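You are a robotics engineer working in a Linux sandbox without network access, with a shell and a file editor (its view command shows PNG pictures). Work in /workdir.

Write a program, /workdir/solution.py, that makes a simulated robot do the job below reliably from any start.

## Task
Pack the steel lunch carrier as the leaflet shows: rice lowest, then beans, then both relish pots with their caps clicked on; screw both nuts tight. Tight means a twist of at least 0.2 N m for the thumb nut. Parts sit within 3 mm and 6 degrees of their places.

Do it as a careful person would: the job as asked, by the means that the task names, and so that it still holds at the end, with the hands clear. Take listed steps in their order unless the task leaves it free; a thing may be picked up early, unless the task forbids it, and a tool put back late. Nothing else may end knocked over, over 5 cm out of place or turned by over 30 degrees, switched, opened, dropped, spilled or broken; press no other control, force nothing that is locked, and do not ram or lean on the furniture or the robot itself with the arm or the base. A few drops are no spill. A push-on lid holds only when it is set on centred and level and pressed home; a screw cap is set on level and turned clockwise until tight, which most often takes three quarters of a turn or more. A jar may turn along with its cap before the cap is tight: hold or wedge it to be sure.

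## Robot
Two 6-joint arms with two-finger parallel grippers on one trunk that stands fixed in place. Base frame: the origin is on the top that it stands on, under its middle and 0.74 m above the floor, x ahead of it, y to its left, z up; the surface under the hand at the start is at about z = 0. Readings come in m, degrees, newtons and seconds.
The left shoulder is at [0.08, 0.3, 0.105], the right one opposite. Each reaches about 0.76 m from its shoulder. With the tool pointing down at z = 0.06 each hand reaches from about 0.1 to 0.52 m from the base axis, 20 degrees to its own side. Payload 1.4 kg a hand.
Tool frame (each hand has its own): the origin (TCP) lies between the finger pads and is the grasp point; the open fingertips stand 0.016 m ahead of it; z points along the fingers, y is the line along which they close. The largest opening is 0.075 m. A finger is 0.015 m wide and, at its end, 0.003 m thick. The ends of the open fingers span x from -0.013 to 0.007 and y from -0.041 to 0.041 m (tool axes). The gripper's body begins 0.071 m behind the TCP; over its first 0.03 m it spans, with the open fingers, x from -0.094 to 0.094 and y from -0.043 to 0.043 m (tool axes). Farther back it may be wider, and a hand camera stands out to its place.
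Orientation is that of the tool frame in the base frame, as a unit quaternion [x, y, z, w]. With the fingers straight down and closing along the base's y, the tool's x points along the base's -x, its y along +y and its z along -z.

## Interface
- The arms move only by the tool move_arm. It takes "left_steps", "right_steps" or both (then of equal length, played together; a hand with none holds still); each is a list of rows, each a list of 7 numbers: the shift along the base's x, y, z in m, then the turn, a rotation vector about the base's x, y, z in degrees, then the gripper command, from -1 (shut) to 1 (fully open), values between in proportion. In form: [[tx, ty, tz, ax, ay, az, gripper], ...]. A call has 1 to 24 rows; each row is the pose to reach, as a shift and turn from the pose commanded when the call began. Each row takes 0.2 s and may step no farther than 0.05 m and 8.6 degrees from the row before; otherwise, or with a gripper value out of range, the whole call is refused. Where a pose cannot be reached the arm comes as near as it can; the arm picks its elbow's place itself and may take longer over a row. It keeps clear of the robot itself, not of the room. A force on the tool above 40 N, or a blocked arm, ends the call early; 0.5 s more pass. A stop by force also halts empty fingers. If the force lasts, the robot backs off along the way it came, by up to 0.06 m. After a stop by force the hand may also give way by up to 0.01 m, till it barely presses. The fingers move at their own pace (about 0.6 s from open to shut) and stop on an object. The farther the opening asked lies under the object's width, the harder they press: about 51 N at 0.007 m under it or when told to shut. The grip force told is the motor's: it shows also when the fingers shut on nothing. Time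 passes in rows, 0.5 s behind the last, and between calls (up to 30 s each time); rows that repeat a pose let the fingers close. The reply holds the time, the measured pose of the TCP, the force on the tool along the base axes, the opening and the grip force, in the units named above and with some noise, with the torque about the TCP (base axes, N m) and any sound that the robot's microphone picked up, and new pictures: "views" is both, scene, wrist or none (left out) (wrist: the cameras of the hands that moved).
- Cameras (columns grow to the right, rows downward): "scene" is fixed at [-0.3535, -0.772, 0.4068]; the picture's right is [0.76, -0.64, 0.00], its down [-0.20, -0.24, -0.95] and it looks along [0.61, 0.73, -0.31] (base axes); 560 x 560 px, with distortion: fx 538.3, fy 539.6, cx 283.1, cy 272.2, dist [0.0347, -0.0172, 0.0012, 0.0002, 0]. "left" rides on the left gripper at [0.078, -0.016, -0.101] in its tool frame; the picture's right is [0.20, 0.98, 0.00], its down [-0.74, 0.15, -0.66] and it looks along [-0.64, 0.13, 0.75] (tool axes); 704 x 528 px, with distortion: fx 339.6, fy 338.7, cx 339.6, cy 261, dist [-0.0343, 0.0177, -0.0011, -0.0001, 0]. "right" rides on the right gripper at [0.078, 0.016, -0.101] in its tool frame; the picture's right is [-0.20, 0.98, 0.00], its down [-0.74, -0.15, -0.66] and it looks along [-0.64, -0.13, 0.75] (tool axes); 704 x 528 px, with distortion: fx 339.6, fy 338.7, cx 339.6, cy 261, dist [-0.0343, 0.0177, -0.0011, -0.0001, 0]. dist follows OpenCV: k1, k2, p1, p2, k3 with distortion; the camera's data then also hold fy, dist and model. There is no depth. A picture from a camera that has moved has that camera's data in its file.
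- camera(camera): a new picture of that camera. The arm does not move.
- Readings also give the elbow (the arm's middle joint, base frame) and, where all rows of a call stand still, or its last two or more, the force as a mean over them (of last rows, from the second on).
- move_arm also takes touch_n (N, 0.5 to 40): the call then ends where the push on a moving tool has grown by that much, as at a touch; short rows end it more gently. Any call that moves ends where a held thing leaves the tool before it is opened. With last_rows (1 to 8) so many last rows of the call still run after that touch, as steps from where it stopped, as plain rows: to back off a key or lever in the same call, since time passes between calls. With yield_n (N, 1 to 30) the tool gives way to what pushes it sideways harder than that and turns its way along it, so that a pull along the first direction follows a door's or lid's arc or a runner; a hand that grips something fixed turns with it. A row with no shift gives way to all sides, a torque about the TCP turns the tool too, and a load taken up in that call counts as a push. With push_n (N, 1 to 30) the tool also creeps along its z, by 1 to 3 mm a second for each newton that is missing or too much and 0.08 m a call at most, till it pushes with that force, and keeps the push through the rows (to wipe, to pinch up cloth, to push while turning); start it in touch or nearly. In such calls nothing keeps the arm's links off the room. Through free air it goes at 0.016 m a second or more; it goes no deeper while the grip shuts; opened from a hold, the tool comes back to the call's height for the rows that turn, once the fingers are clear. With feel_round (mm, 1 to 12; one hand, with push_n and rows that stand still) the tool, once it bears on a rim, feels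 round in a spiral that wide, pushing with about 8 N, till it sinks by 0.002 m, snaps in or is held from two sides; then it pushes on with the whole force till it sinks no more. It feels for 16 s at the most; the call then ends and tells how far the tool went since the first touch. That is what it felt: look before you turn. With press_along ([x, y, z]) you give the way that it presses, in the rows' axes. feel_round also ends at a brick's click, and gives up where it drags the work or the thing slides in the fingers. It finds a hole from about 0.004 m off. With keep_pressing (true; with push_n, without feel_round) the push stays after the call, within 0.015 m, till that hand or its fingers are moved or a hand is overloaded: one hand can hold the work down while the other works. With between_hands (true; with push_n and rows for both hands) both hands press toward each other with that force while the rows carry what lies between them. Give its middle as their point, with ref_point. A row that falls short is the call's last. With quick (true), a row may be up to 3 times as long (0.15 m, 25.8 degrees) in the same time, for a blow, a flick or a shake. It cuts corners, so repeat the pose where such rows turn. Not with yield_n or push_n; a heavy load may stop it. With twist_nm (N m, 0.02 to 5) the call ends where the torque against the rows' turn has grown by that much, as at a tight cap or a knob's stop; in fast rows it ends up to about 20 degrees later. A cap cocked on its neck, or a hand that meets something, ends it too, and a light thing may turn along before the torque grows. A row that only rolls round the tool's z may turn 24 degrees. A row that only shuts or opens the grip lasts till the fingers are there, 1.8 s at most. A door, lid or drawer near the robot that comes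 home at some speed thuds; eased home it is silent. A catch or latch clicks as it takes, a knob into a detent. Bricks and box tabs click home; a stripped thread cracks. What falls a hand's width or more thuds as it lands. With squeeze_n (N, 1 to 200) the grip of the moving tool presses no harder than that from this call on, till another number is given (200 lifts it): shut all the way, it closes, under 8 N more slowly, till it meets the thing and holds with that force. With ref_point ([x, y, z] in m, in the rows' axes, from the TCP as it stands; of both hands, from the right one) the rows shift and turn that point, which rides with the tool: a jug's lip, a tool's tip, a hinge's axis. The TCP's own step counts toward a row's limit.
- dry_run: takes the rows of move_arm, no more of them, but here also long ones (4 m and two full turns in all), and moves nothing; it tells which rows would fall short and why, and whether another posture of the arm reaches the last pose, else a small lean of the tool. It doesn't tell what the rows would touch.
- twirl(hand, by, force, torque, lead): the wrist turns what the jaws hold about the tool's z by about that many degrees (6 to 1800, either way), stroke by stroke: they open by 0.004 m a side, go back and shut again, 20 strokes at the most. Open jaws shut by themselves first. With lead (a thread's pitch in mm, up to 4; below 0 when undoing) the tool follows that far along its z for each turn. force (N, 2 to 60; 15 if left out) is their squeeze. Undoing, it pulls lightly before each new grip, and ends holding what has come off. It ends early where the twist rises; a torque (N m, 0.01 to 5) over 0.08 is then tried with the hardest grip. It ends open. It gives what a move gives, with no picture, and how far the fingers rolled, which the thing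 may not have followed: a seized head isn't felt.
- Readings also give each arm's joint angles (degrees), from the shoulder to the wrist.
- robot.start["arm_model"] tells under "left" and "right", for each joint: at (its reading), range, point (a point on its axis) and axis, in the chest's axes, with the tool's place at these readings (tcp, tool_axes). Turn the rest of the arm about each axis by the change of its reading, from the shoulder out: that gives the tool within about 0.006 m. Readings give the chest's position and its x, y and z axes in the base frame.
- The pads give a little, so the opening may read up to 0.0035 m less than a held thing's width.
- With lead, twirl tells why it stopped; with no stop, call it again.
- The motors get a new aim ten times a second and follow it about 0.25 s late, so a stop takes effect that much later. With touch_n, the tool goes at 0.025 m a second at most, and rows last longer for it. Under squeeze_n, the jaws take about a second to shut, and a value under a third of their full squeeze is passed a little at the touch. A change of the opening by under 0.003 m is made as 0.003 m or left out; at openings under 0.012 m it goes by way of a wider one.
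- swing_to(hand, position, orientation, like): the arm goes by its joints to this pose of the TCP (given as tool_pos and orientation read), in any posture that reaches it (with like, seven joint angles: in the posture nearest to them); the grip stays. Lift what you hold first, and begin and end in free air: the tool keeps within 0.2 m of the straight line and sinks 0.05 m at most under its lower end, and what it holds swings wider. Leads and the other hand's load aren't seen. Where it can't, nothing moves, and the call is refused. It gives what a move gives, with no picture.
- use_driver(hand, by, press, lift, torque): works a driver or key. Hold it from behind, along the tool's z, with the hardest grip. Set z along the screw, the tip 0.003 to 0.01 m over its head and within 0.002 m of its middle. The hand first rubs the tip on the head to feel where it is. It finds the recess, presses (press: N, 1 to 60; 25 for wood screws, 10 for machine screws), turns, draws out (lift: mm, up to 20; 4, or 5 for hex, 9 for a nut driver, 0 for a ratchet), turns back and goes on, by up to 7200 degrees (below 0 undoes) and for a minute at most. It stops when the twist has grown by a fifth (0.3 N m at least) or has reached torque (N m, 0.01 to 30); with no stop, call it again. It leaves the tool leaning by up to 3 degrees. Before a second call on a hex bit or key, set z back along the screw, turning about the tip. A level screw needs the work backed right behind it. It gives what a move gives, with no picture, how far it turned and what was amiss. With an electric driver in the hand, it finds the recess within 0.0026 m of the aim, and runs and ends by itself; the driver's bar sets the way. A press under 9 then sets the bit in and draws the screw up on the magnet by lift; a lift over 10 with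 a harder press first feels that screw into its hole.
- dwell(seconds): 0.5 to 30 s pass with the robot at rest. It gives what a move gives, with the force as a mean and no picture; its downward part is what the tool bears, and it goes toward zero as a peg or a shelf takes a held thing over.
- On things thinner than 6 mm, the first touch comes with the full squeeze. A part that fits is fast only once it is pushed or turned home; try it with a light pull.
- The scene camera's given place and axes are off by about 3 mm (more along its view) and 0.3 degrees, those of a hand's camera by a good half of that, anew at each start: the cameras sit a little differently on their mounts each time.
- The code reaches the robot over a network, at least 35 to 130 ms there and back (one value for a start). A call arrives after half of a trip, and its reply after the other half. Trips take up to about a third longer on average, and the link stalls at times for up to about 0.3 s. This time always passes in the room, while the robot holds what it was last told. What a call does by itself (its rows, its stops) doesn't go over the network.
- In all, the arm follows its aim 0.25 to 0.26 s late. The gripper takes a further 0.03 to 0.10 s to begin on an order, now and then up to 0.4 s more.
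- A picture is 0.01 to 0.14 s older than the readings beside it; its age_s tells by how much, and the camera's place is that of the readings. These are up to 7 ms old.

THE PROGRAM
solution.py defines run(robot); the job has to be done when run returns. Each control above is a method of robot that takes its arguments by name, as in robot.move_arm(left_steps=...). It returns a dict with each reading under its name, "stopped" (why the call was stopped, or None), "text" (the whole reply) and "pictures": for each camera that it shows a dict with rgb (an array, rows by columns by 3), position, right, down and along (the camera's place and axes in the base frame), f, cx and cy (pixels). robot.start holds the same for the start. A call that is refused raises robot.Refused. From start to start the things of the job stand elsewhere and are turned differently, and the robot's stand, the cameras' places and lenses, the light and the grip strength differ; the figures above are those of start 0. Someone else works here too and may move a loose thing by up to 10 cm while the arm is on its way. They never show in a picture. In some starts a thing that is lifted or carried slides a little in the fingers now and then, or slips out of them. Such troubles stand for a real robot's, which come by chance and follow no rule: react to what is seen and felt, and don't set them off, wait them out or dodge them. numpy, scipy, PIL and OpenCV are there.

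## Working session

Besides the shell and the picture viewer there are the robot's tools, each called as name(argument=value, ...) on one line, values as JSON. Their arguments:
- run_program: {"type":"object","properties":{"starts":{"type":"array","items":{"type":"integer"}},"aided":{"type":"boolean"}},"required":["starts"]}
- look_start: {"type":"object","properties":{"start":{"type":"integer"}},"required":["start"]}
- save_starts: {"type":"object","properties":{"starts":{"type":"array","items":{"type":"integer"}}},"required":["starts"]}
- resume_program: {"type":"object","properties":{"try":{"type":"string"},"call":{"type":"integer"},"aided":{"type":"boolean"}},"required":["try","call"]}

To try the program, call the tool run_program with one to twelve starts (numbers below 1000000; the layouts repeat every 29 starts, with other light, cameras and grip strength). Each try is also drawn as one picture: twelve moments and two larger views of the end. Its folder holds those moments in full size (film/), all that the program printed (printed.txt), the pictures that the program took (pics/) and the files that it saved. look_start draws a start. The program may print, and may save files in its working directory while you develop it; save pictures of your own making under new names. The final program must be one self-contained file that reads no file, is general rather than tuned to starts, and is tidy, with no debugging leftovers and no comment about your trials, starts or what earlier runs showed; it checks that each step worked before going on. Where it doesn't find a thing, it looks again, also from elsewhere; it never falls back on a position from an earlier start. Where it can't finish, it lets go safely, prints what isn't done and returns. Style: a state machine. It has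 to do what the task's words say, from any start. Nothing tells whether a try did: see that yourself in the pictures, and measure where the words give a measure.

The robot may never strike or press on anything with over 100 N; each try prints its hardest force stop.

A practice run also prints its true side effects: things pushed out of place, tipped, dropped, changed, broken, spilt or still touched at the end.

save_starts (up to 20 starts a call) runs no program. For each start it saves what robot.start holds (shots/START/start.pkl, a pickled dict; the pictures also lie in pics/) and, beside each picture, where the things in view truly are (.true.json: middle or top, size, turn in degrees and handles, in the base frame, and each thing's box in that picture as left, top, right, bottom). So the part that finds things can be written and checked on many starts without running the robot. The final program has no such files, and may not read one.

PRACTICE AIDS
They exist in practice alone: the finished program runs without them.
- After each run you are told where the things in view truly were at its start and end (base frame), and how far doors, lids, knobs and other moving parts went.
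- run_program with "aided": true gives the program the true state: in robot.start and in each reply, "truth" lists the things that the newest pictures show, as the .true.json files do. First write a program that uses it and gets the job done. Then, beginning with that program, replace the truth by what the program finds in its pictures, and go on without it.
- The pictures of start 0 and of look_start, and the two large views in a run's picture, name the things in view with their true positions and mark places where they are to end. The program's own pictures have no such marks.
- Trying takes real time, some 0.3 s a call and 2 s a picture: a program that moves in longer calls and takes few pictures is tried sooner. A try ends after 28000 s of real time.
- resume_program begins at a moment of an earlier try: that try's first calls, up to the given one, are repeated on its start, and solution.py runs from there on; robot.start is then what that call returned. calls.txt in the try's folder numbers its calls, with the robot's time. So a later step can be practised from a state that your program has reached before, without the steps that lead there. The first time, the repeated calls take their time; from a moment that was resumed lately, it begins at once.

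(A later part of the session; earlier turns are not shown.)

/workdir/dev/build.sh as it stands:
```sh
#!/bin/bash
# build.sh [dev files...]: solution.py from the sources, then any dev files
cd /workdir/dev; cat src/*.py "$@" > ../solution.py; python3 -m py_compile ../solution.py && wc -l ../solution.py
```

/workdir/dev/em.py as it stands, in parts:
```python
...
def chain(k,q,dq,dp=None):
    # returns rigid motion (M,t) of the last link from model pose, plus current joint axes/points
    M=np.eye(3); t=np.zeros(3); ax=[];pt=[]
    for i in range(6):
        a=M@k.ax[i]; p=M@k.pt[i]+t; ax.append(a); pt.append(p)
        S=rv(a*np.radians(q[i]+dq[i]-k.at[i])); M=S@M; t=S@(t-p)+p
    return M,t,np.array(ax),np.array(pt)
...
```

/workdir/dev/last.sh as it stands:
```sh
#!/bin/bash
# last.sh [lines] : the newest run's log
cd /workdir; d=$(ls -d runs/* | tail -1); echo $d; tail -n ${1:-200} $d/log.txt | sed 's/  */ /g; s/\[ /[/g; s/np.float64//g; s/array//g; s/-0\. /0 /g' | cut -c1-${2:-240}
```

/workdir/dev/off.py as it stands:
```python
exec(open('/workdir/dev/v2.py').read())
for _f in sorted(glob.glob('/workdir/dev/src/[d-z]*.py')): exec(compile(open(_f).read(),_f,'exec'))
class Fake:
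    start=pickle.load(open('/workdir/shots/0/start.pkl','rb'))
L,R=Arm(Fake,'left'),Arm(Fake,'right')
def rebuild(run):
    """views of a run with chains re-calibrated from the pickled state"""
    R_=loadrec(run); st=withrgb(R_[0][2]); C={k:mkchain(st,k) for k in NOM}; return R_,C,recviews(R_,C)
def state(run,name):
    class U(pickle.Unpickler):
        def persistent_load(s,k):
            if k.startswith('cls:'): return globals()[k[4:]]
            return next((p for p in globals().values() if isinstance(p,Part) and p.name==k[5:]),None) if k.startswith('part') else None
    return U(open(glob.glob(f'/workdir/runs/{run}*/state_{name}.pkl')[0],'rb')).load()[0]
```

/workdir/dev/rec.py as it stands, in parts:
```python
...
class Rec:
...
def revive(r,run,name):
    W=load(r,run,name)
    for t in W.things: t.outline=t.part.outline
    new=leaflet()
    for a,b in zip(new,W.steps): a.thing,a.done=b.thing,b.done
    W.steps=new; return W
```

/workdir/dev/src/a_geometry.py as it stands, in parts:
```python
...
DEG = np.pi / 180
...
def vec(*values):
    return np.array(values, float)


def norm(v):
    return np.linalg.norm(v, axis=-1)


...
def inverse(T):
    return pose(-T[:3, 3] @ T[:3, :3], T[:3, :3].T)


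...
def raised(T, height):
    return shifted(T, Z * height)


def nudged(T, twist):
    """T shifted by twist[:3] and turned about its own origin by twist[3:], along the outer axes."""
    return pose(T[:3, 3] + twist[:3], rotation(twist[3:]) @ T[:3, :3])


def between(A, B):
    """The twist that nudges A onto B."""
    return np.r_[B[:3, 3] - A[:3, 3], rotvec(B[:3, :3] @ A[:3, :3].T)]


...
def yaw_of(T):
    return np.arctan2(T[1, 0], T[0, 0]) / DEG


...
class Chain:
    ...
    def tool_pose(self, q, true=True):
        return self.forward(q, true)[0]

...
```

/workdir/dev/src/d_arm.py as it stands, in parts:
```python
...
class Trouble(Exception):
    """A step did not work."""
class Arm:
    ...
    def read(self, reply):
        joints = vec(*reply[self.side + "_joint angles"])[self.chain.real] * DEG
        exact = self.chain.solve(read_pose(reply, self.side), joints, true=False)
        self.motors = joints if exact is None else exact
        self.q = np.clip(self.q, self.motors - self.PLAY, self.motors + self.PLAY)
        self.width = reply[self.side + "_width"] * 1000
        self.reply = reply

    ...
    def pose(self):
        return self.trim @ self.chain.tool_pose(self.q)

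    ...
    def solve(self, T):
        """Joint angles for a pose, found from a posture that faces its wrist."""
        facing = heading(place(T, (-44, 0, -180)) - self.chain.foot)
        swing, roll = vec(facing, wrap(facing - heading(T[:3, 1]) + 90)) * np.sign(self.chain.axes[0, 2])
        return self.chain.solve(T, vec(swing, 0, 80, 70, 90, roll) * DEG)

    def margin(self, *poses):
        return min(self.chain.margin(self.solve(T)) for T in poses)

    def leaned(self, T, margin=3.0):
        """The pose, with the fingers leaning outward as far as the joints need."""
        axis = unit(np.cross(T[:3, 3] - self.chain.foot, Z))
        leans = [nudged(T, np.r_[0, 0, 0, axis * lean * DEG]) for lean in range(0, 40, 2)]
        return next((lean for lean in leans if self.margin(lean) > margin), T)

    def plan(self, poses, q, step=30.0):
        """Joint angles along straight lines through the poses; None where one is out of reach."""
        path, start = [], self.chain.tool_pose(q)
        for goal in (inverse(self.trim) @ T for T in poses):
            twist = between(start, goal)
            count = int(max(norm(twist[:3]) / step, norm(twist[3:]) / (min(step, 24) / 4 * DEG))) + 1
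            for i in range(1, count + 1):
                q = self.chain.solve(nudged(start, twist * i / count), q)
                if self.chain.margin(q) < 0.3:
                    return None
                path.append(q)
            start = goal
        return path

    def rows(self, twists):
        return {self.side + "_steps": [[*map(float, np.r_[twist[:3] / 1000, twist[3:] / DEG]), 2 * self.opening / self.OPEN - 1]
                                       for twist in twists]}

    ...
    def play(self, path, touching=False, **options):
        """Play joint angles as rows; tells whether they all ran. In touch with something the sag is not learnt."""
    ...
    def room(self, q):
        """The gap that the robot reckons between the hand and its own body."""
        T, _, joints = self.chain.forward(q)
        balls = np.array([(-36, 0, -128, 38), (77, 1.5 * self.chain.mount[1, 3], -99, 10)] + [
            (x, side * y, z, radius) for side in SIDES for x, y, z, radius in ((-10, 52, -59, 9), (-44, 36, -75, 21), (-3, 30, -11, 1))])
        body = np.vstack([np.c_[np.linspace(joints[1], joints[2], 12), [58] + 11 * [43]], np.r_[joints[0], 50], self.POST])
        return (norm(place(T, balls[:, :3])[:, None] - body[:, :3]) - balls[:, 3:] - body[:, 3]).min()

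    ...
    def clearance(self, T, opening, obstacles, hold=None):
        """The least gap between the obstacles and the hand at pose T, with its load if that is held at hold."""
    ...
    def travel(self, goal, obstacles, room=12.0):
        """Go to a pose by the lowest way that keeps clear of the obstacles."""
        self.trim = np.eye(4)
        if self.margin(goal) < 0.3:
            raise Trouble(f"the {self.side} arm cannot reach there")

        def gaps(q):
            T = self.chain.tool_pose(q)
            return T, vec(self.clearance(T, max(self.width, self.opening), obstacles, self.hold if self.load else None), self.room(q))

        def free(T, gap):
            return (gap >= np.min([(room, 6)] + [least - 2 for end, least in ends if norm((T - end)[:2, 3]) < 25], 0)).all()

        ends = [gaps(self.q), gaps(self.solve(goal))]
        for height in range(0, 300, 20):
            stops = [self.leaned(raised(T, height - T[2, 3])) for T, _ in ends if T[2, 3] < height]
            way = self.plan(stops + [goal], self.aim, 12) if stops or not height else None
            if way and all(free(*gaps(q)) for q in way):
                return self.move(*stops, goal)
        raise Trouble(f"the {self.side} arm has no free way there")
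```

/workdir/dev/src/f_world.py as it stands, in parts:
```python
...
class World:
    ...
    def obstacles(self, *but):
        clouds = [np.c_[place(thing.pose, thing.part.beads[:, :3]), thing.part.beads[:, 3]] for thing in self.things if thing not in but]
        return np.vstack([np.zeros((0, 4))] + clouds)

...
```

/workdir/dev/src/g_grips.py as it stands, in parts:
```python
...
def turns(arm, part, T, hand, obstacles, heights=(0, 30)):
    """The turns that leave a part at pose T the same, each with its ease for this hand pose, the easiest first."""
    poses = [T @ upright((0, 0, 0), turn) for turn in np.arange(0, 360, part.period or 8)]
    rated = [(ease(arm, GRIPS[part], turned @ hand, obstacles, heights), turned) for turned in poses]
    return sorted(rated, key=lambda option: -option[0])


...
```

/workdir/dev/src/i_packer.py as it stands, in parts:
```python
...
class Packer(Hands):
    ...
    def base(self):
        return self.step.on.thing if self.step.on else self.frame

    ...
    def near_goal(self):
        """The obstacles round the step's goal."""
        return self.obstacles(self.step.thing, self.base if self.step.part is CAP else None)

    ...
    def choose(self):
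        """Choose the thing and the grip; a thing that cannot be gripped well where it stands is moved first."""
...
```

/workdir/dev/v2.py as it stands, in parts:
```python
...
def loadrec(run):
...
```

```bash
cd /workdir/dev; cat src/e_survey.py src/f_world.py src/g_grips.py
```

```text
# ---------------------------------------------------------------- spotting things and calibrating on them

def thinned(outline, count):
    return outline[::max(1, len(outline) // count)]


def spot(views, part, around, reach, most=1, turn=16):
    """Standing things of this part within reach and turn of the pose around, the best supported first."""
    if part in TINS:
        rims = search(views, RIM[::3], around, reach, 3, apart=30, most=most + 4)
        guesses = [guess for T, _ in rims for guess in search(views, join(RIM[::4], EARS), T, 2, 2, np.arange(-87, 90, 3))]
    else:
        yaws = np.arange(-turn, turn + 1, 4) if part.period else (0,)
        guesses = search(views, thinned(part.outline, 60), around, reach, 3, yaws, most=most + 2)
    found = {}
    for T, _ in guesses:
        thing = Thing(part, T)
        quality = fit(views, thing, (8, 6, 4, 3, 2, 2))
        if quality > part.least and all(norm(thing.at - other.at) > 18 or quality > found[other] for other in found):
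            found = {other: q for other, q in found.items() if norm(thing.at - other.at) > 18} | {thing: quality}
    return sorted(found, key=found.get, reverse=True)[:most]


def tin_likeness(views, tin):
    """How much a tin looks like the rice, bean and relish tin, by its filling and by its band."""
    band = ring(50.2, 13, ANY, 60, NEAR)
    filling = place(tin.pose, join(*[ring(radius, 33, ANY, radius) for radius in (10, 20, 30)])[:, :3])
    inside, outside = [np.ones((1, 3))], [np.ones((1, 3))]
    for view in views:
        points, pixels, _, seen = view.trace(band, tin.pose)
        seen &= (unit(view.eye - points) * (band[:, 6:9] @ tin.pose[:3, :3].T)).sum(-1) > 0.2
        outside.append(view.lookup(view.image, pixels[seen & view.unblocked(points)]))
        pixels = view.project(filling[~tin.hides(view.eye, filling)])
        inside.append(view.lookup(view.image, pixels[view.lookup(view.clear, pixels) > 0]))
    red = np.median(unit(np.vstack(inside)) @ (X - Y))
    blue = np.median(unit(np.vstack(outside)) @ (Z - X))
    return dict(zip(TINS, (0.0, red - 0.22, blue - 0.1)))


def first_sight(view, part, around, reach, most):
    """Things of this part in an uncalibrated arm's picture; the wrist's offset is tried out, then fitted."""
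    chain, trials = view.chain, []
    for offset in (0, -3, 3, -6, 6, -9, 9):
        chain.calibration = np.eye(18)[3] * offset * DEG
        view.update()
        found = search([view], thinned(part.outline, 50), around, reach, 3.5, apart=40, most=most)
        trials.append((sum(score for _, score in found), chain.calibration, found))
    _, chain.calibration, found = max(trials, key=lambda trial: trial[0])
    view.update()
    things = [Thing(part, T) for T, score in found if score > 0.5 * found[0][1]]
    calibrate([view], things, (12, 10, 8, 6, 4, 3, 2), 0)
    return [thing for thing in things if support([view], thing) > part.least]


def line_up(view, things):
    """Shift a new view so that the known things fall on their images."""
    shifts = np.array([(x, y, 0.0) for x in range(-21, 22, 3) for y in range(-21, 22, 3)])
    scores = sum(match([view], thinned(thing.outline, 60), thing.pose, shifts, 2.5) for thing in things)
    if np.max(scores) > 0.4:
        view.slack[:3] -= shifts[np.argmax(scores)]
        view.update()


def calibrate(views, things, reaches=(3, 2, 2), least=0.45):
    """Fit the arms' calibration and the things to all pictures in which these show where they are thought to be."""
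    sightings = [(view, thing) for view in views for thing in things if support([view], thing) >= least]
    if sightings:
        adjust(sightings, reaches, list(dict.fromkeys(view.chain for view, _ in sightings)))
    for view in views:
        view.update()


# ---------------------------------------------------------------- what is known of the room

class World:
    """Both arms, and the things they have seen."""

    VIEWPOINTS = {
        "left": [((210, 314, 130), 0, 0), ((230, 400, 110), 35, 5), ((300, 290, 120), -70, 15), ((200, 200, 130), -20, 0),
                 ((300, 330, 120), 70, -10), ((330, 400, 130), 0, 0), ((330, 200, 130), -20, 0), ((170, 380, 150), 20, 15)],
        "right": [((200, -290, 130), 0, 0), ((210, -370, 100), -10, 0), ((220, -270, 130), 50, 0), ((270, -310, 190), -10, 15),
                  ((220, -300, 130), -60, 10), ((200, -220, 150), 20, 0), ((240, -420, 180), -20, 5)]}
    FRAME_VIEWS = {"left": [((220, 60, 205), -65, 15), ((240, -10, 205), -90, 25), ((250, 130, 170), -80, 5)],
                   "right": [((220, -220, 205), 70, 15), ((170, -110, 205), 25, 15), ((190, -190, 205), 45, 15)]}
    AREAS = {"left": upright((270, 314, BOARD_TOP)), "right": upright((250, -320, BOARD_TOP), 90)}
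    MIDDLE = upright((230, -80, 0), -90)
    STOCK = {"left": {LID: 3, RICE: 3}, "right": {CAP: 2, POT: 2, NUT: 2, BAR: 1, SPOON: 1, FORK: 1}}

    def __init__(self, robot):
        self.left, self.right = Arm(robot, "left"), Arm(robot, "right")
        self.things, self.packed, self.surveys, self.floors, self.frame = [], [], {}, {}, None
        for arm in (self.left, self.right):
            find_mount(View(robot.start["pictures"][arm.side], arm.chain, arm.q, arm.width))

    def obstacles(self, *but):
        clouds = [np.c_[place(thing.pose, thing.part.beads[:, :3]), thing.part.beads[:, 3]] for thing in self.things if thing not in but]
        return np.vstack([np.zeros((0, 4))] + clouds)

    def go(self, arm, goal):
        if not arm.travel(goal, self.obstacles(arm.load)):
            raise Trouble(f"the {arm.side} arm was stopped on its way")

    def look(self, arm):
        view = arm.look()
        view.blockers = self.things
        return view

    def look_from(self, arm, viewpoint):
        self.go(arm, arm.leaned(hand_pose(*viewpoint)))
        return self.look(arm)

    def survey(self, arm, reach):
        """Find the things on this arm's side, and calibrate the arm on them."""
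        stock, area, views, found = self.STOCK[arm.side], self.AREAS[arm.side], [], []
        for number, viewpoint in enumerate(self.VIEWPOINTS[arm.side]):
            if number >= 3 and len(found) == sum(stock.values()):
                break
            view = self.look_from(arm, viewpoint)
            views.append(view)
            if found:
                line_up(view, found)
                calibrate(views, found, (8, 6, 4, 3, 2), 0.15)
            else:
                found = first_sight(view, next(iter(stock)), area, reach, 3)
            for part, count in stock.items():
                lacking = count - sum(thing.part is part for thing in found)
                if lacking > 0:
                    fresh = [new for new in spot([view], part, area, reach, count) if all(norm(new.at - old.at) > 20 for old in found)]
                    found += fresh[:lacking]
            self.things += [thing for thing in found if thing not in self.things]
            calibrate(views, found)
        if len(found) < sum(stock.values()):
            raise Trouble(f"not all parts were found on the {arm.side}")
        self.surveys[arm] = views, found
        self.floors[arm] = cv2.convexHull(np.array([thing.at[:2] for thing in found], np.float32))
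        return views, found

    def survey_board(self):
        views, found = self.survey(self.left, (180, 230))
        tins = [thing for thing in found if thing.part in TINS]
        likeness = [tin_likeness([view for view in views if support([view], tin) > 0.4], tin) for tin in tins]
        parts = max(itertools.permutations(TINS), key=lambda order: sum(like[part] for like, part in zip(likeness, order)))
        for tin, part in zip(tins, parts):
            tin.part, tin.outline = part, part.outline

    def survey_tray(self):
        self.survey(self.right, (150, 170))

    def survey_frame(self, arm):
        """Find the frame, and tie this arm's calibration to it."""
        views, found = self.surveys[arm]
        frame, sightings = None, 0
        for viewpoint in self.FRAME_VIEWS[arm.side]:
            view = self.look_from(arm, viewpoint)
            for seen in spot([view], FRAME, frame.pose if frame else self.MIDDLE, 9 if frame else 110, turn=4 if frame else 28):
                frame = frame or seen
                view.slack[:3] += frame.at - seen.at
                view.update()
                views.append(view)
                sightings += 1
            if sightings == 2:
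                break
        if frame is None:
            raise Trouble("the frame was not found")
        calibrate(views, found + [frame], (6, 4, 3, 2, 2), 0.3)
        if self.frame:
            frame.expected, frame.spread = self.frame.pose, leeway(0.2, 0.2, 0.1, 0.1)
            calibrate(views, found + [frame])
        else:
            self.frame = frame
            self.things.append(frame)
            self.packed.append(frame)


# ---------------------------------------------------------------- choosing a grip

def pinch(point, yaw, pitch, floor):
    """The hand that pinches a part at point, with its fingertips at the height floor."""
    return hand_pose(point, yaw, pitch) @ pose((0, 0, (point[2] - floor - 16.5) / np.cos(pitch * DEG)))


@dataclass
class Grip:
    """Where and how a part is held: the opening before, the widths while held, and how far it may slide."""

    spots: list
    floor: float
    pitches: tuple
    opening: float
    widths: tuple
    slide: float
    weight: float
    squeeze: float = 200.0
    lift: float = 30.0

    def hands(self, pitches=()):
        return [pinch(point, yaw, pitch, self.floor) for pitch in pitches or self.pitches for point, yaw in self.spots]


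def wall_grip(weight):
    spots = [(place(upright((0, 0, 41), side * turn), -side * Y * RIM_RADIUS), side * turn)
             for turn in (12, -12, 24) for side in (1, -1)]
    return Grip(spots, 36, (28, 34, 40), 18, (0.6, 6), 4, weight)


GRIPS = {RICE: wall_grip(2.5), BEANS: wall_grip(2.5), RELISH: wall_grip(1.2),
         LID: Grip([(Z * 6.5, 0)], 2.2, (12, 20, 28, 35), 30, (13, 20), 3, 0.5),
         POT: Grip([(Z * 12, 0)], 8, (0, 5, 35, 30, 40), 45, (33, 40), 3, 0.3, squeeze=25),
         CAP: Grip([(Z * 5.5, 0)], 2, (8, 3, 32, 26), 45, (33, 40), 2.5, 0.05, squeeze=20),
         BAR: Grip([(Z * 39.4, 0)], 27, (28, 20, 35), 28, (9, 16), 5, 0.9),
         NUT: Grip([(Z * 11, 0)], 4, (20, 16, 24, 12), 33, (21, 28), 4, 0.1, squeeze=30),
         SPOON: Grip([(Z * 120, 0)], 110, (15, 8, 22), 18, (0.6, 12), 8, 0.2, lift=45),
         FORK: Grip([(Z * 120, 0)], 110, (15, 22, 30, 8), 18, (0.6, 12), 8, 0.2, lift=45)}
UPRIGHT_PITCHES = (0, -12, -22)


def ease(arm, grip, T, obstacles, heights):
    """How far a hand pose, raised to these heights, keeps from the joints' limits, the robot's body and the obstacles."""
    least = 9.0
    for height in heights:
        q = arm.solve(raised(T, height))
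        least = min(least, arm.chain.margin(q))
        if least < -6:
            return -np.inf
        gaps = [arm.clearance(raised(T, height), opening, obstacles) for opening in (grip.opening, np.mean(grip.widths))]
        least = min(least, arm.room(q) + 6, 1.5 * min(gaps))
    return least - abs(q[5]) / 4


def turns(arm, part, T, hand, obstacles, heights=(0, 30)):
    """The turns that leave a part at pose T the same, each with its ease for this hand pose, the easiest first."""
    poses = [T @ upright((0, 0, 0), turn) for turn in np.arange(0, 360, part.period or 8)]
    rated = [(ease(arm, GRIPS[part], turned @ hand, obstacles, heights), turned) for turned in poses]
    return sorted(rated, key=lambda option: -option[0])


def suited_hands(arm, part, T, obstacles, heights):
    """The hand poses that suit a part's goal nearly as well as any does, the best first."""
    rated = [(min(turns(arm, part, T, hand, obstacles, heights)[0][0], 5.5), hand) for hand in GRIPS[part].hands()]
    rated.sort(key=lambda option: -option[0])
    say('  suited', [(round(e, 1), round(180 - tilt_of(h))) for e, h in rated[:5]])  #D
    return [hand for rating, hand in rated if rating > max(rated[0][0] - 1.5, -2)]


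def first_grasp(arm, things, hands, obstacles):
    """A thing, turned as it is to be taken, and the first of these hand poses with which the arm gets at it."""
    options = []
    for hand, thing in itertools.product(hands, things):
        options += [(rating, thing, T, hand) for rating, T in turns(arm, thing.part, thing.pose, hand, obstacles(thing))[:3]]
        if max(option[0] for option in options) > 5.5:
            break
    for rating, thing, T, hand in sorted(options, key=lambda option: -option[0])[:8]:
        if rating > 0 and arm.allows(raised(T @ hand, 30), T @ hand):
            say('  grasp', thing.part.name, rating, T[:3, 3], 'pitch', 180 - tilt_of(hand), 'yaw', wrap(heading((T @ hand)[:3, 1]) - 90))  #D
            thing.pose = T
            return thing, hand
    return None


def widest_arc(arm, nut, hand, obstacles):
    """The longest run of turns, clockwise, through which this hand pose can hold a nut on its way down the thread."""
    poses = [upright(nut[:3, 3], yaw) for yaw in range(180, -180, -5)]
    free = [ease(arm, GRIPS[NUT], T @ hand, obstacles, (0, 14)) > 2.5 for T in poses]
    runs = [[T for T, _ in run] for usable, run in itertools.groupby(zip(poses, free), lambda pair: pair[1]) if usable]
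    if not runs:
        raise Trouble("the hand has no room to turn the nut")
    return max(runs, key=len)[:25]
```

```bash
cd /workdir/dev; cat src/h_hands.py src/i_packer.py; ./last.sh 60
```

```text
# ---------------------------------------------------------------- handling things by sight

class Lost(Trouble):
    """The thing of the job is not where it was thought to be."""


class Hands(World):
    """Takes, carries and sets things, each time after a close look that trims the arm."""

    CLOSE = leeway(1.5, 1.5, 0.5, 0.3)
    NEARING = (12, 9, 6, 4, 3, 2, 2)

    def close_look(self, arm):
        view = self.look(arm)
        view.spread = self.CLOSE
        if arm.load:
            self.see_load(arm, view)
        return view

    @staticmethod
    def trim(arm, view):
        arm.trim = view.tool @ inverse(arm.chain.tool_pose(view.q))
        if arm.load:
            arm.load.pose = view.tool @ arm.hold

    def see_load(self, arm, view):
        """Fit how the load sits in the fingers; that it has slid is believed only where it fits clearly better so."""
        self.check_hold(arm)
        load, held, fits = arm.load, view.tool @ arm.hold, []
        load.outline = join(load.part.outline, *load.part.foot)
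        for spread, bonus in ((leeway(0.7, 0.7, 0.7, 1.5), 0.06), (leeway(5, 5, 6, 4), 0)):
            load.expect(held, spread)
            fits.append((fit_alone(view, load, self.NEARING) + bonus, load.pose))
        if max(quality for quality, _ in fits) < load.part.least:
            for drop, tip in itertools.product((0, 5, 10), (-8, 0, 8)):
                load.expect(turned_about(view.tool[:3, 3], view.tool[:3, 1] * tip * DEG) @ raised(held, -drop), leeway(4, 4, 5, 4))
                fits.append((fit_alone(view, load, self.NEARING[1:]) - 0.05, load.pose))
        quality, load.pose = max(fits, key=lambda option: option[0])
        arm.hold = inverse(view.tool) @ load.pose
        say('   load', [round(float(q), 2) for q, _ in fits[:2]], len(fits), between(held, load.pose) * D6, arm.width)  #D

    @staticmethod
    def check_hold(arm):
        low, high = GRIPS[arm.load.part].widths
        if not low <= arm.width <= high:
            raise Lost(f"the {arm.load.part.name} is not in the fingers")

    def see_loose(self, arm, thing):
        """Look at a standing thing from close by."""
        view = self.close_look(arm)
        thing.outline = thing.part.outline
        thing.expect(thing.pose, leeway(3, 0.1, 0.05, 2) if tilt_of(thing.pose) < 1 else leeway(3, 2, 2, 2))
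        quality = fit([view], thing, self.NEARING)
        say('   loose', quality, between(thing.expected, thing.pose) * D6, view.slack * D6); drawn(view, [thing], f'p{arm.robot.n}')  #D
        if quality < 0.9 * thing.part.least or norm(view.slack[:3]) > 6:
            thing.pose = thing.expected
            raise Lost(f"the {thing.part.name} is not where it was")
        self.trim(arm, view)

    def see_carrier(self, arm, base=None):
        """Look at the frame with all that is packed in it, then at the one thing that is to bear the load."""
        view = self.close_look(arm)
        frame = self.frame.pose
        outline = join(*[moved(thing.outline, inverse(frame) @ thing.pose) for thing in self.packed if thing.part is not LID])
        carrier = Thing(Part("carrier", outline), frame, leeway(2, 0.05, 0.03, 0.7))
        quality = fit([view], carrier, self.NEARING)
        say('   carrier', quality, between(frame, carrier.pose)[[0, 1, 5]] * D6[[0, 1, 5]], view.slack * D6, chance(view, carrier))  #D
        for thing in self.packed:
            thing.pose = carrier.pose @ inverse(frame) @ thing.pose
        if base not in (None, self.frame):
            base.expect(base.pose, leeway(0.5, 0.3, 0.1, 0.2))
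            quality = fit_alone(view, base, (4, 3, 2, 2))
            say('   base', quality, between(base.expected, base.pose) * D6)  #D
        self.trim(arm, view)
        drawn(view, self.packed + [arm.load] * bool(arm.load), f'p{arm.robot.n}')  #D
        return view

    def take(self, arm, thing, hand):
        grip = GRIPS[thing.part]
        arm.opening = grip.opening
        self.go(arm, raised(thing.pose @ hand, 30))
        self.see_loose(arm, thing)
        goal = thing.pose @ hand
        arm.move(raised(goal, 12), goal, step=12)
        arm.settle(goal, 0.9)
        if norm(arm.miss(goal)) > 3:
            raise Trouble(f"the fingers do not get round the {thing.part.name}")
        arm.grip(0, squeeze_n=grip.squeeze)
        say('  shut', arm.width, arm.reply[arm.side + '_finger_force'], between(goal, arm.pose) * D6)  #D
        arm.load, arm.hold = thing, pose(place(inverse(arm.pose), goal[:3, 3]) * vec(1, 0, 1)) @ inverse(hand)
        self.check_hold(arm)
        arm.force, arm.force_point = Z * grip.weight, place(arm.hold, Z * 15)
        arm.move(raised(goal, grip.lift), step=10)
        self.close_look(arm)

    @staticmethod
    def slid(arm, hand):
        """Whether the load no longer sits well in the fingers that took it with this hand pose."""
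        slip = arm.hold @ hand
        return norm(slip[:3, 3]) > GRIPS[arm.load.part].slide or norm(rotvec(slip[:3, :3])) > 8 * DEG

    @staticmethod
    def let_go(arm):
        """Ease off, open, and rise clear of what was held."""
        thing = arm.load
        arm.relax()
        thing.pose, thing.outline = arm.pose @ arm.hold, thing.part.outline
        arm.grip(GRIPS[thing.part].opening)
        arm.load = None
        arm.move(arm.leaned(raised(arm.pose, 25), 1), step=10)

    def stand(self, arm, spot):
        """Stand the load at a free spot."""
        thing, grip = arm.load, GRIPS[arm.load.part]
        spot = turns(arm, thing.part, spot, inverse(arm.hold), self.obstacles(thing))[0][1]
        goal = spot @ inverse(arm.hold)
        self.go(arm, raised(goal, grip.lift))
        arm.move(raised(goal, 4), step=12)
        arm.move(raised(goal, -3), step=3, touching=True)
        self.let_go(arm)
        thing.pose = spot

    def free_spot(self, arm, thing, hands):
        """A free spot among the surveyed things, where the arm gets at a thing with all these hand poses."""
        area, hull, obstacles = self.AREAS[arm.side], self.floors[arm], self.obstacles(thing)
        spots = [shifted(area, (x, y, 0)) for x in range(-150, 151, 10) for y in range(-150, 151, 10)]
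        spots = [T for T in spots if cv2.pointPolygonTest(hull, tuple(T[:2, 3]), False) > 0]
        planes = thing.part.planes[:-2]
        gaps = [(place(inverse(T), obstacles[:, :3]) @ planes[:, :3].T + planes[:, 3]).max(1).min() for T in spots]
        roomy = [T for T, gap in zip(spots, gaps) if gap > min(14, max(gaps) - 1) and gap > 5]
        options = []
        for T in sorted(roomy, key=lambda T: abs(norm(T[:3, 3] - arm.chain.foot) - 220))[:30]:
            options.append((min(turns(arm, thing.part, T, hand, obstacles)[0][0] for hand in hands), T))
            if options[-1][0] > 7:
                break
        rating, spot = max(options, key=lambda option: option[0], default=(0, None))
        say('  spot', len(roomy), len(options), rating, spot is not None and spot[:3, 3])  #D
        if rating <= 0:
            raise Trouble(f"there is no free spot for the {thing.part.name}")
        return spot

    def find(self, arm, thing):
        """Look for a thing that was moved or dropped: from here, from above its last place, then from all round."""
        others = [other for other in self.things if other is not thing]
        above = [((*thing.at[:2] + shift, 170), heading(thing.at - arm.chain.foot), 0) for shift in (vec(20, 0), vec(0, 60), vec(0, -60))]
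        for number, viewpoint in enumerate([None] + above + self.VIEWPOINTS[arm.side]):
            try:
                view = self.look_from(arm, viewpoint) if viewpoint else self.look(arm)
            except Trouble:
                continue
            view.blockers = others
            for level in (BOARD_TOP, 0)[:1 + bool(number)]:
                around = upright((*thing.at[:2], level), yaw_of(thing.pose))
                for seen in spot([view], thing.part, around, 120 if number < 4 else 200, 4, 32 if number < 2 else 88):
                    if all(norm(seen.at - other.at) > 20 + 40 * (thing.part in TINS) for other in others):
                        say('  found', thing.part.name, number, level, seen.at, yaw_of(seen.pose), support([view], seen)); drawn(view, [seen], f'p{arm.robot.n}')  #D
                        thing.expect(seen.pose, STANDING)
                        return
        raise Lost(f"the {thing.part.name} was not found")


# ---------------------------------------------------------------- the job

@dataclass(eq=False)
class Step:
    """One part to pack, at a spot on what an earlier step packed (or on the frame).

    It begins to fit in at the height entry above its spot, with the points given by tips,
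    and is brought there at the height over.
    """

    name: str
    side: str
    part: Part
    spot: tuple
    entry: float
    over: float
    on: "Step" = None
    tips: tuple = ((0, 0, 0),)
    thing: Thing = None
    done: bool = False


def leaflet():
    """The steps in the leaflet's order."""
    def tin(part, level):
        z = PLATE_TOP + level * TIER
        return Step(part.name, "left", part, (0, 0, z), ROD_TOP - EAR_BOTTOM - z, ROD_TOP + 15 - z,
                    tips=[(side * ROD_X, 0, EAR_BOTTOM) for side in SIDES])

    def lid(step):
        return Step(f"lid of the {step.name}", "left", LID, (0, 0, LID_SEAT), 9, max(ROD_TOP + 15 - step.spot[2] - LID_SEAT, 30), step)

    rice, beans, relish = (tin(part, level) for level, part in enumerate(TINS))
    places = dict(zip(("left", "right"), SIDES))
    pots = [Step(f"{name} relish pot", "right", POT, (side * SEAT_X, 0, SEAT_TOP), 3, 55, relish) for name, side in places.items()]
    caps = [Step(f"cap of the {pot.name}", "right", CAP, (0, 0, CAP_SEAT), 7, 38, pot) for pot in pots]
    bar = Step(BAR.name, "right", BAR, (0, 0, BAR_SEAT), ROD_TOP - BAR_SEAT, 33, tips=[(side * ROD_X, 0, 0) for side in SIDES])
    nuts = [Step(f"{name} thumb nut", "right", NUT, (side * ROD_X, 0, ROD_TOP), 2, 15) for name, side in places.items()]
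    cutlery = [Step(part.name, "right", part, (side * SOCKET_X, SOCKET_Y, PLATE_TOP), SOCKET_TOP - PLATE_TOP, 55)
               for part, side in zip((SPOON, FORK), SIDES)]
    return [rice, lid(rice), beans, lid(beans), relish, *pots, *caps, lid(relish), bar, *nuts, *cutlery]


class Packer(Hands):
    """The state machine: each state does its part, checks it, and returns the next state."""

    RESTS = {"left": ((250, 290, 170), -10, 10), "right": ((240, -330, 195), -10, 15)}
    MOST_TROUBLES = 6

    def __init__(self, robot):
        super().__init__(robot)
        self.steps, self.step, self.arm = leaflet(), None, self.right
        self.hand = self.origin = self.aside = self.spot = None
        self.troubles = 0

    def run(self, state):
        while state:
            say('>', state.__name__, self.arm.robot.n)  #D
            try:
                state = state()
            except Trouble as trouble:
                state = self.recover(trouble)

    @property
    def base(self):
        return self.step.on.thing if self.step.on else self.frame

    def goal(self, height=0.0):
        """The hand's pose with the load this high above its spot."""
        return raised(self.base.pose @ self.spot, height) @ inverse(self.arm.hold)

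    def misses(self, height):
        return self.arm.miss(self.goal(height), place(self.arm.hold, self.step.tips))

    def near_goal(self):
        """The obstacles round the step's goal."""
        return self.obstacles(self.step.thing, self.base if self.step.part is CAP else None)

    def rest(self, arm):
        self.go(arm, arm.leaned(hand_pose(*self.RESTS[arm.side])))

    # ---- states

    def survey_all(self):
        self.survey_board()
        self.survey_frame(self.left)
        self.rest(self.left)
        self.go(self.right, self.right.leaned(hand_pose((380, -290, 190), 0, 15)))
        self.survey_tray()
        self.survey_frame(self.right)
        return self.next_step

    def next_step(self):
        checkpoint(self)  #D
        self.step, self.troubles = next((step for step in self.steps if not step.done), None), 0
        if self.step is None:
            return self.finish
        say('=====', self.step.name)  #D
        return self.change_arms

    def change_arms(self):
        arm = getattr(self, self.step.side)
        if arm is not self.arm:
            self.rest(self.arm)
        self.arm = arm
        return self.choose

    def choose(self):
        """Choose the thing and the grip; a thing that cannot be gripped well where it stands is moved first."""
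        step, arm = self.step, self.arm
        things = [step.thing] if step.thing else [t for t in self.things if t.part is step.part and t not in self.packed]
        goal = self.base.pose @ pose(step.spot)
        hands = suited_hands(arm, step.part, goal, self.obstacles(*things, step.on and step.part is CAP and self.base),
                             (0, min(step.entry + 15, step.over)))
        grasp, self.aside = first_grasp(arm, things, hands, self.obstacles), None
        if grasp is None and hands:
            grasp = first_grasp(arm, things, GRIPS[step.part].hands(UPRIGHT_PITCHES), self.obstacles)
            self.aside = grasp and self.free_spot(arm, grasp[0], (grasp[1], hands[0]))
        if grasp is None:
            raise Trouble(f"the {step.name} cannot be gripped")
        step.thing, self.hand = grasp
        return self.pick

    def pick(self):
        self.take(self.arm, self.step.thing, self.hand)
        self.origin = self.step.thing.expected
        if self.aside is not None:
            return self.put_aside
        return self.carry

    def put_aside(self):
        self.stand(self.arm, self.aside)
        return self.choose

    def carry(self):
        step, arm = self.step, self.arm
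        goal, hand = self.base.pose @ pose(step.spot), inverse(arm.hold)
        if step.part is NUT:
            turned = widest_arc(arm, raised(goal, NUT_SEAT - ROD_TOP), hand, self.obstacles(step.thing, self.frame))[0]
            turned = upright(goal[:3, 3], yaw_of(turned))
        else:
            turned = turns(arm, step.part, goal, hand, self.near_goal(), (0, min(step.entry + 15, step.over)))[0][1]
        self.spot = inverse(self.base.pose) @ turned
        self.go(arm, arm.leaned(self.goal(step.over)))
        self.see_carrier(arm, self.base)
        return self.insert

    def insert(self):
        """Line the load up just above where it fits in, and lower it; the arm's lag tells where it stands on something."""
        step, arm = self.step, self.arm
        if step.over > step.entry + 20 or self.troubles:
            arm.move(self.goal(step.entry + 12), step=15)
            self.see_carrier(arm, self.base)
        arm.move(self.goal(step.entry + 4), step=12)
        arm.settle(self.goal(step.entry + 4), 0.6, place(arm.hold, step.tips), 4)
        say('  set', self.misses(step.entry + 4).ravel())  #D
        height = step.entry
        for stride, pace in ((12, 3), (20, 6), (np.inf, 12)):
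            height = max(height - stride, 0)
            if pace > 6 and height < 6 < step.entry:
                arm.move(self.goal(6), step=pace, touching=True)
            arm.move(self.goal(height or -4), step=pace if height else 3, touching=True)
            say('  down', height, self.misses(height).ravel(), force(arm))  #D
            if self.misses(height)[:, 2].max() > (6 if height else 3.5):
                raise Trouble(f"the {step.name} does not go in")
            if not height:
                break
        return {CAP: self.press_cap, NUT: self.screw_nut}.get(step.part, self.release)

    def press_cap(self):
        arm = self.arm
        for push in (8, 16, 24, 32):
            arm.press(-Z * push, place(arm.hold, Z * 8))
            say('  press', push, self.misses(0).ravel(), force(arm), arm.reply['text'][-150:] if 'click' in arm.reply['text'] else '')  #D
            if "click" in arm.reply["text"]:
                break
        return self.release

    def screw_nut(self):
        return None

    def release(self):
        self.let_go(self.arm)
        return self.inspect

    def inspect(self):
        step, thing = self.step, self.step.thing
        view = self.see_carrier(self.arm, self.base)
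        goal = self.base.pose @ self.spot
        thing.expect(goal, leeway(2, 2, 2, 0.3))
        quality = fit_alone(view, thing, self.NEARING[1:])
        say('  PLACED', step.name, quality, between(goal, thing.pose) * D6, truth(self, thing)); drawn(view, self.packed + [thing], f'p{self.arm.robot.n}')  #D
        offset = between(goal, thing.pose)[:3] * vec(1, 1, 0)
        thing.pose = self.base.pose @ pose(step.spot) if step.part in TINS else shifted(goal, offset)
        self.packed.append(thing)
        step.done = True
        return self.next_step

    def recover(self, trouble):
        say('TROUBLE', trouble, self.arm.robot.n)  #D
        self.troubles += 1
        if self.troubles > 2:
            return None
        if isinstance(trouble, Lost) and not self.arm.load:
            self.find(self.arm, self.step.thing)
            return self.choose
        return self.insert if "go in" in str(trouble) else None

    def finish(self):
        self.rest(self.arm)
        return None
runs/026_start3
rice tin lid [172.04 -65.2 41.03]
lid of the rice tin rice tin [172.04 -65.2 6.03]
bean tin bean tin [171.75 -64.98 54.09]
lid of the bean tin lid [172.02 -65.48 90.28]
> next_step 145
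== state s4 at call 145
===== relish tin
> change_arms 145
> choose 145
 suited [(5.5, 28), (5.5, 28), (5.5, 28), (5.5, 28), (5.5, 34)]
 grasp relish tin 8.74 [196.07 445.7 8.15] pitch 28.0 yaw -12.18
> pick 145
 loose 0.68 [1.35 0.31 0. 0 0.01 -0.45] [-0.34 -0.08 -0.52 0.32 -0.72 0.01]
 shut 1.1 50.8 [0.51 -0.01 0.6 0.25 0.19 0.16]
 load [0.77, 0.77] 2 [-0.28 -1.14 -0.1 -0.34 0.12 -0.5 ] 1.1
> carry 154
TROUBLE the left arm has no free way there 154
```

```bash
cd /workdir/dev; grep -n "def loadrec" -A12 v*.py | head -40; cat > /tmp/d1.py <<'E'
exec(open('/workdir/dev/off.py').read())
def say(*a): print(*a)
np.set_printoptions(precision=2,suppress=True,linewidth=200)
W=state('026','s4')
R_=loadrec('026')
print(len(R_),[r[0] for r in R_])
W.step=W.steps[4]; arm=W.arm=W.left
arm.allows=lambda *a:True
W.choose()
th=W.step.thing
arm.read(R_[-1][2]); arm.aim=arm.q
arm.load=th; arm.hold=inverse(W.hand); arm.opening=0; arm.trim=np.eye(4)
step=W.step
goal, hand = W.base.pose @ pose(step.spot), inverse(arm.hold)
tt=turns(arm, step.part, goal, hand, W.near_goal(), (0, min(step.entry + 15, step.over)))
print([(e,yaw_of(T)) for e,T in tt])
W.spot=inverse(W.base.pose)@tt[0][1]
G=arm.leaned(W.goal(step.over)); print(G,arm.solve(G)/DEG, arm.q/DEG)
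obs=W.obstacles(th)
def gaps(q):
    T = arm.chain.tool_pose(q)
    return T, vec(arm.clearance(T, arm.width, obs, arm.hold), arm.room(q))
ends=[gaps(arm.q),gaps(arm.solve(G))]; print([e[1] for e in ends])
for height in range(0,300,20):
    stops = [arm.leaned(raised(T, height - T[2, 3])) for T, _ in ends if T[2, 3] < height]
    way = arm.plan(stops + [G], arm.aim, 12) if stops or not height else None
    print(height, None if way is None else np.min([gaps(q)[1] for q in way],0), None if way is None else np.argmin([gaps(q)[1] for q in way],0), way and len(way))
E
python3 /tmp/d1.py
```

```text
v2.py:81:def loadrec(run):
v2.py-82-    d=glob.glob(f'/workdir/runs/{run}*')[0]; out=[]; f=open(d+'/rec.pkl','rb')
v2.py-83-    try:
v2.py-84-        while True: out.append(pickle.load(f))
v2.py-85-    except EOFError: pass
v2.py-86-    files=sorted(glob.glob(d+'/pics/*.png'),key=lambda p:int(os.path.basename(p).split('_')[0])); by={}
v2.py-87-    for p in files: by.setdefault(os.path.basename(p)[:-4].split('_')[1],[]).append(p)
v2.py-88-    for n,kw,r in out:
v2.py-89-        for k,p in r['pictures'].items():
v2.py-90-            if by.get(k): p['file']=by[k].pop(0)
v2.py-91-    return out
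v2.py-92-def withrgb(r):
v2.py-93-    r=dict(r); r['pictures']={k:dict(p,rgb=cv2.imread(p['file'])[:,:,::-1]) for k,p in r['pictures'].items() if 'file' in p}; return r
10 ['start', 'move_arm', 'dwell', 'camera', 'move_arm', 'move_arm', 'move_arm', 'move_arm', 'dwell', 'camera']
  suited [(5.5, 28), (5.5, 28), (5.5, 28), (5.5, 28), (5.5, 34)]
  grasp relish tin 8.742926071983328 [196.07 445.7    8.15] pitch 28.0 yaw -12.175025344025642Traceback (most recent call last):
  File "/tmp/d1.py", line 11, in <module>
    arm.read(R_[-1][2]); arm.aim=arm.q
    ~~~~~~~~^^^^^^^^^^^
  File "/workdir/dev/src/d_arm.py", line 35, in read
    joints = vec(*reply[self.side + "_joint angles"])[self.chain.real] * DEG
                  ~~~~~^^^^^^^^^^^^^^^^^^^^^^^^^^^^^
KeyError: 'left_joint angles'
```

```bash
cd /workdir/dev; sed -i 's/R_\[-1\]\[2\]/R_[-2][2]/' /tmp/d1.py; python3 /tmp/d1.py
```

```text
10 ['start', 'move_arm', 'dwell', 'camera', 'move_arm', 'move_arm', 'move_arm', 'move_arm', 'dwell', 'camera']
  suited [(5.5, 28), (5.5, 28), (5.5, 28), (5.5, 28), (5.5, 34)]
  grasp relish tin 8.742926071983328 [196.07 445.7    8.15] pitch 28.0 yaw -12.175025344025642
[(np.float64(8.828573335081252), np.float64(-104.85213278880599)), (-inf, np.float64(75.14786721119401))]
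[[  0.4    0.89  -0.21 131.05]
 [  0.79  -0.45  -0.42 -37.59]
 [ -0.47  -0.    -0.88 235.55]
 [  0.     0.     0.     1.  ]] [ 72.44   9.34  68.36  79.83  69.87 -39.34] [-49.49 -34.21 135.58  64.19  66.17 -58.38]
[array([32.8 , 26.03]), array([14.45, 59.06])]
0 [-15.7    9.79] [30 12] 39
20 None None None
40 None None None
60 None None None
80 None None None
100 [-13.59  13.57] [31 13] 40
120 [-10.12  21.74] [32 14] 41
140 [-5.91 28.25] [34 17] 43
160 [-3.75 31.49] [34  0] 44
180 None None None
200 None None None
220 None None None
240 None None None
260 None None None
280 None None None
```

```bash
cd /workdir/dev; cat >> /tmp/d1.py <<'E'
print(arm.chain.low/DEG,arm.chain.high/DEG)
for height in (160,180,200,240):
    stops = [arm.leaned(raised(T, height - T[2, 3])) for T, _ in ends if T[2, 3] < height]
    print(height,[ (arm.solve(s)/DEG) for s in stops])
    q=arm.aim; st=stops[0]
    for f in np.linspace(0,1,11):
        T=nudged(st,between(st,G)*f); q=arm.solve(T); print('  ',f,T[:3,3],None if q is None else q/DEG, arm.chain.margin(q))
E
python3 /tmp/d1.py | tail -50
```

```text
280 None None None
[-148.  -88.    2.  -88.    2. -118.] [173. 118. 175.  88. 178. 118.]
160 [array([-49.22, -31.52, 118.23,  78.72,  66.23, -58.09])]
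   0.0 [181.4  398.46 160.  ] [-49.22 -31.52 118.23  78.72  66.23 -58.09] 9.277879818479978
   0.1 [176.37 354.85 167.55] [-38.   -36.94 118.5   83.65  66.26 -57.18] 4.350324521226063
   0.2 [171.33 311.25 175.11] [-20.14 -41.2  118.07  85.37  68.01 -49.31] 2.633780077924747
   0.30000000000000004 [166.3  267.64 182.66] [  4.14 -42.99 117.02  83.42  72.34 -35.29] 4.583693666758906
   0.4 [161.26 224.04 190.22] [ 27.63 -40.99 115.12  79.91  77.31 -22.7 ] 8.085770101331287
   0.5 [156.23 180.44 197.77] [ 44.3  -35.83 112.02  76.52  79.86 -16.83] 11.476664386650084
   0.6000000000000001 [151.19 136.83 205.33] [ 54.9  -28.83 107.52  73.78  79.85 -16.6 ] 14.217524079919144
   0.7000000000000001 [146.16  93.23 212.88] [ 61.75 -20.73 101.37  72.21  78.23 -19.82] 15.789702995996807
   0.8 [141.12  49.62 220.44] [ 66.44 -11.78  93.26  72.32  75.73 -25.1 ] 15.677351231699236
   0.9 [136.09   6.02 227.99] [ 69.84  -1.91  82.65  74.62  72.84 -31.73] 13.375393889812889
   1.0 [131.05 -37.59 235.55] [ 72.44   9.34  68.36  79.83  69.87 -39.34] 8.165501269835419
180 [array([-49.15, -30.11, 112.83,  82.67,  66.25, -58.01])]
   0.0 [181.4  398.46 180.  ] [-49.15 -30.11 112.83  82.67  66.25 -58.01] 5.330060112070732
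   0.1 [176.37 354.85 185.55] [-37.93 -35.34 113.53  86.99  66.28 -57.1 ] 1.0143182304897862
   0.2 [171.33 311.25 191.11] [-20.09 -39.53 113.57  88.16  68.03 -49.26] -0.15858235420873792
   0.30000000000000004 [166.3  267.64 196.66] [  4.14 -41.4  113.04  85.79  72.34 -35.28] 2.2060156564071582
   0.4 [161.26 224.04 202.22] [ 27.6  -39.65 111.68  82.01  77.3  -22.73] 5.990242182362814
   0.5 [156.23 180.44 207.77] [ 44.27 -34.8  109.13  78.38  79.85 -16.87] 9.616116732748056
   0.6000000000000001 [151.19 136.83 213.33] [ 54.87 -28.08 105.17  75.38  79.84 -16.63] 12.620883594807703
   0.7000000000000001 [146.16  93.23 218.88] [ 61.74 -20.21  99.58  73.49  78.22 -19.83] 14.511853748118353
   0.8 [141.12  49.62 224.44] [ 66.43 -11.44  92.02  73.23  75.73 -25.11] 14.771294797719296
   0.9 [136.09   6.02 229.99] [ 69.83  -1.74  81.98  75.11  72.84 -31.74] 12.888784338561178
   1.0 [131.05 -37.59 235.55] [ 72.44   9.34  68.36  79.83  69.87 -39.34] 8.165501269835419
200 [array([-49.97, -31.87, 109.4 ,  84.15,  65.31, -58.72])]
   0.0 [181.4  398.46 200.  ] [-49.97 -31.87 109.4   84.15  65.31 -58.72] 3.85466859877359
   0.1 [176.37 354.85 203.55] [-38.28 -36.74 110.05  88.23  65.91 -57.43] -0.22602766787177833
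   0.2 [171.33 311.25 207.11] [-19.03 -40.64 110.26  88.87  68.87 -48.38] -0.865245957913682
   0.30000000000000004 [166.3  267.64 210.66] [  7.1  -42.1  110.03  86.2   74.86 -33.05] 1.8038426514143313
   0.4 [161.26 224.04 214.22] [ 30.99 -39.85 108.97  82.68  80.54 -20.48] 5.3191753242090725
   0.5 [156.23 180.44 217.77] [ 46.88 -34.76 106.79  79.27  82.75 -15.37] 8.725746900890297
   0.6000000000000001 [151.19 136.83 221.33] [ 56.61 -28.01 103.28  76.26  82.09 -15.78] 11.74355279717399
   0.7000000000000001 [146.16  93.23 224.88] [ 62.81 -20.19  98.16  74.21  79.82 -19.4 ] 13.792650704289475
   0.8 [141.12  49.62 228.44] [ 67.02 -11.45  91.09  73.72  76.73 -24.92] 14.280914172389425
   0.9 [136.09   6.02 231.99] [ 70.08  -1.75  81.52  75.35  73.31 -31.67] 12.64791465985637
   1.0 [131.05 -37.59 235.55] [ 72.44   9.34  68.36  79.83  69.87 -39.34] 8.165501269838167
240 [array([-53.59, -37.6 , 104.68,  83.89,  61.42, -61.44]), array([ 72.43,   9.86,  66.61,  81.06,  69.87, -39.35])]
   0.0 [181.4  398.46 240.  ] [-53.59 -37.6  104.68  83.89  61.42 -61.44] 4.106991128805731
   0.1 [176.37 354.85 239.55] [-40.1  -41.71 104.84  87.83  64.19 -59.03] 0.1723765474040146
   0.2 [171.33 311.25 239.11] [-14.02 -45.05 105.2   87.09  72.9  -44.81] 0.9072983595789426
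   0.30000000000000004 [166.3  267.64 238.66] [ 19.95 -44.86 105.16  84.99  85.84 -24.52] 3.008142618228202
   0.4 [161.26 224.04 238.22] [ 43.27 -40.83 104.28  83.3   92.24 -13.14] 4.698247068519379
   0.5 [156.23 180.44 237.77] [ 55.44 -35.05 102.64  80.55  92.15 -10.94] 7.446971244828198
   0.6000000000000001 [151.19 136.83 237.33] [ 62.08 -28.22  99.92  77.51  89.06 -13.47] 10.492707189383916
   0.7000000000000001 [146.16  93.23 236.88] [ 66.1  -20.46  95.7   75.18  84.67 -18.32] 12.820144445476517
   0.8 [141.12  49.62 236.44] [ 68.81 -11.75  89.52  74.33  79.76 -24.47] 13.671378206901448
   0.9 [136.09   6.02 235.99] [ 70.81  -1.95  80.78  75.61  74.73 -31.53] 12.390124113811199
   1.0 [131.05 -37.59 235.55] [ 72.44   9.34  68.36  79.83  69.87 -39.34] 8.165501269846335
```

```bash
cd /workdir/dev; python3 - <<'E'
import re
p='src/d_arm.py'; s=open(p).read()
old=s[s.index('        ends = [gaps(self.q), gaps(self.solve(goal))]'):]
new='''        ends = [gaps(self.q), gaps(self.solve(goal))]
        for height, straight in itertools.product(range(0, 300, 20), (True, False)):
            stops = [self.leaned(raised(T, height - T[2, 3])) if T[2, 3] < height else T for T, _ in ends]
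            way = self.route(*stops, goal, straight, 12)
            if way and all(free(*gaps(q)) for q in way):
                return self.play(self.route(*stops, goal, straight, 30))
        raise Trouble(f"the {self.side} arm has no free way there")
'''
s=s.replace(old,new)
s=s.replace('''    def rows(self, twists):''','''    def route(self, first, second, goal, straight, step):
        """Joint angles by way of two stops; between these the hand goes straight, or swings round the arm's foot."""
        up, far = self.plan([first], self.aim, step), self.solve(second)
        if up is None or self.chain.margin(far) < 0.3:
            return None
        if straight:
            across = self.plan([second], up[-1], step)
        else:
            poses = [self.chain.tool_pose(q) for q in np.linspace(up[-1], far, 11)]
            count = max(self.strides(10 * between(a, b), step) for a, b in zip(poses, poses[1:]))
            sinks = min(T[2, 3] for T in poses) < min(first[2, 3], second[2, 3]) - 3
            across = None if sinks else list(np.linspace(up[-1], far, count + 1)[1:])
        down = across and self.plan([goal], across[-1], step)
        return down and up + across + down + down[-1:]

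    def rows(self, twists):''')
s=s.replace('''            count = int(max(norm(twist[:3]) / step, norm(twist[3:]) / (min(step, 24) / 4 * DEG))) + 1
''','''            count = self.strides(twist, step)
''')
s=s.replace('''    def plan(self, poses''','''    @staticmethod
    def strides(twist, step):
        return int(max(norm(twist[:3]) / step, norm(twist[3:]) / (min(step, 24) / 4 * DEG))) + 1

    def plan(self, poses''')
open(p,'w').write(s)
E
cat > x10.py <<'E'
def run(robot):
    r=Rec(robot); W=revive(r,'026','s4')
    a,b=W.steps[0],W.steps[1]; a.thing,b.thing=b.thing,a.thing
    W.run(W.next_step)
E
./build.sh rec.py x10.py; ls ../runs | tail -3; cat ../runs/026_start3/calls.txt | tail -12 | cut -c1-120
```

```text
1562 ../solution.py
024_start3
025_start3
026_start3
143 210.9 s move_arm
144 212.0 s dwell
145 212.0 s camera
146 218.0 s move_arm
147 219.1 s dwell
148 219.1 s camera
149 220.8 s move_arm
150 221.8 s move_arm
151 223.0 s move_arm
152 224.4 s move_arm
153 225.5 s dwell
154 225.6 s camera
```

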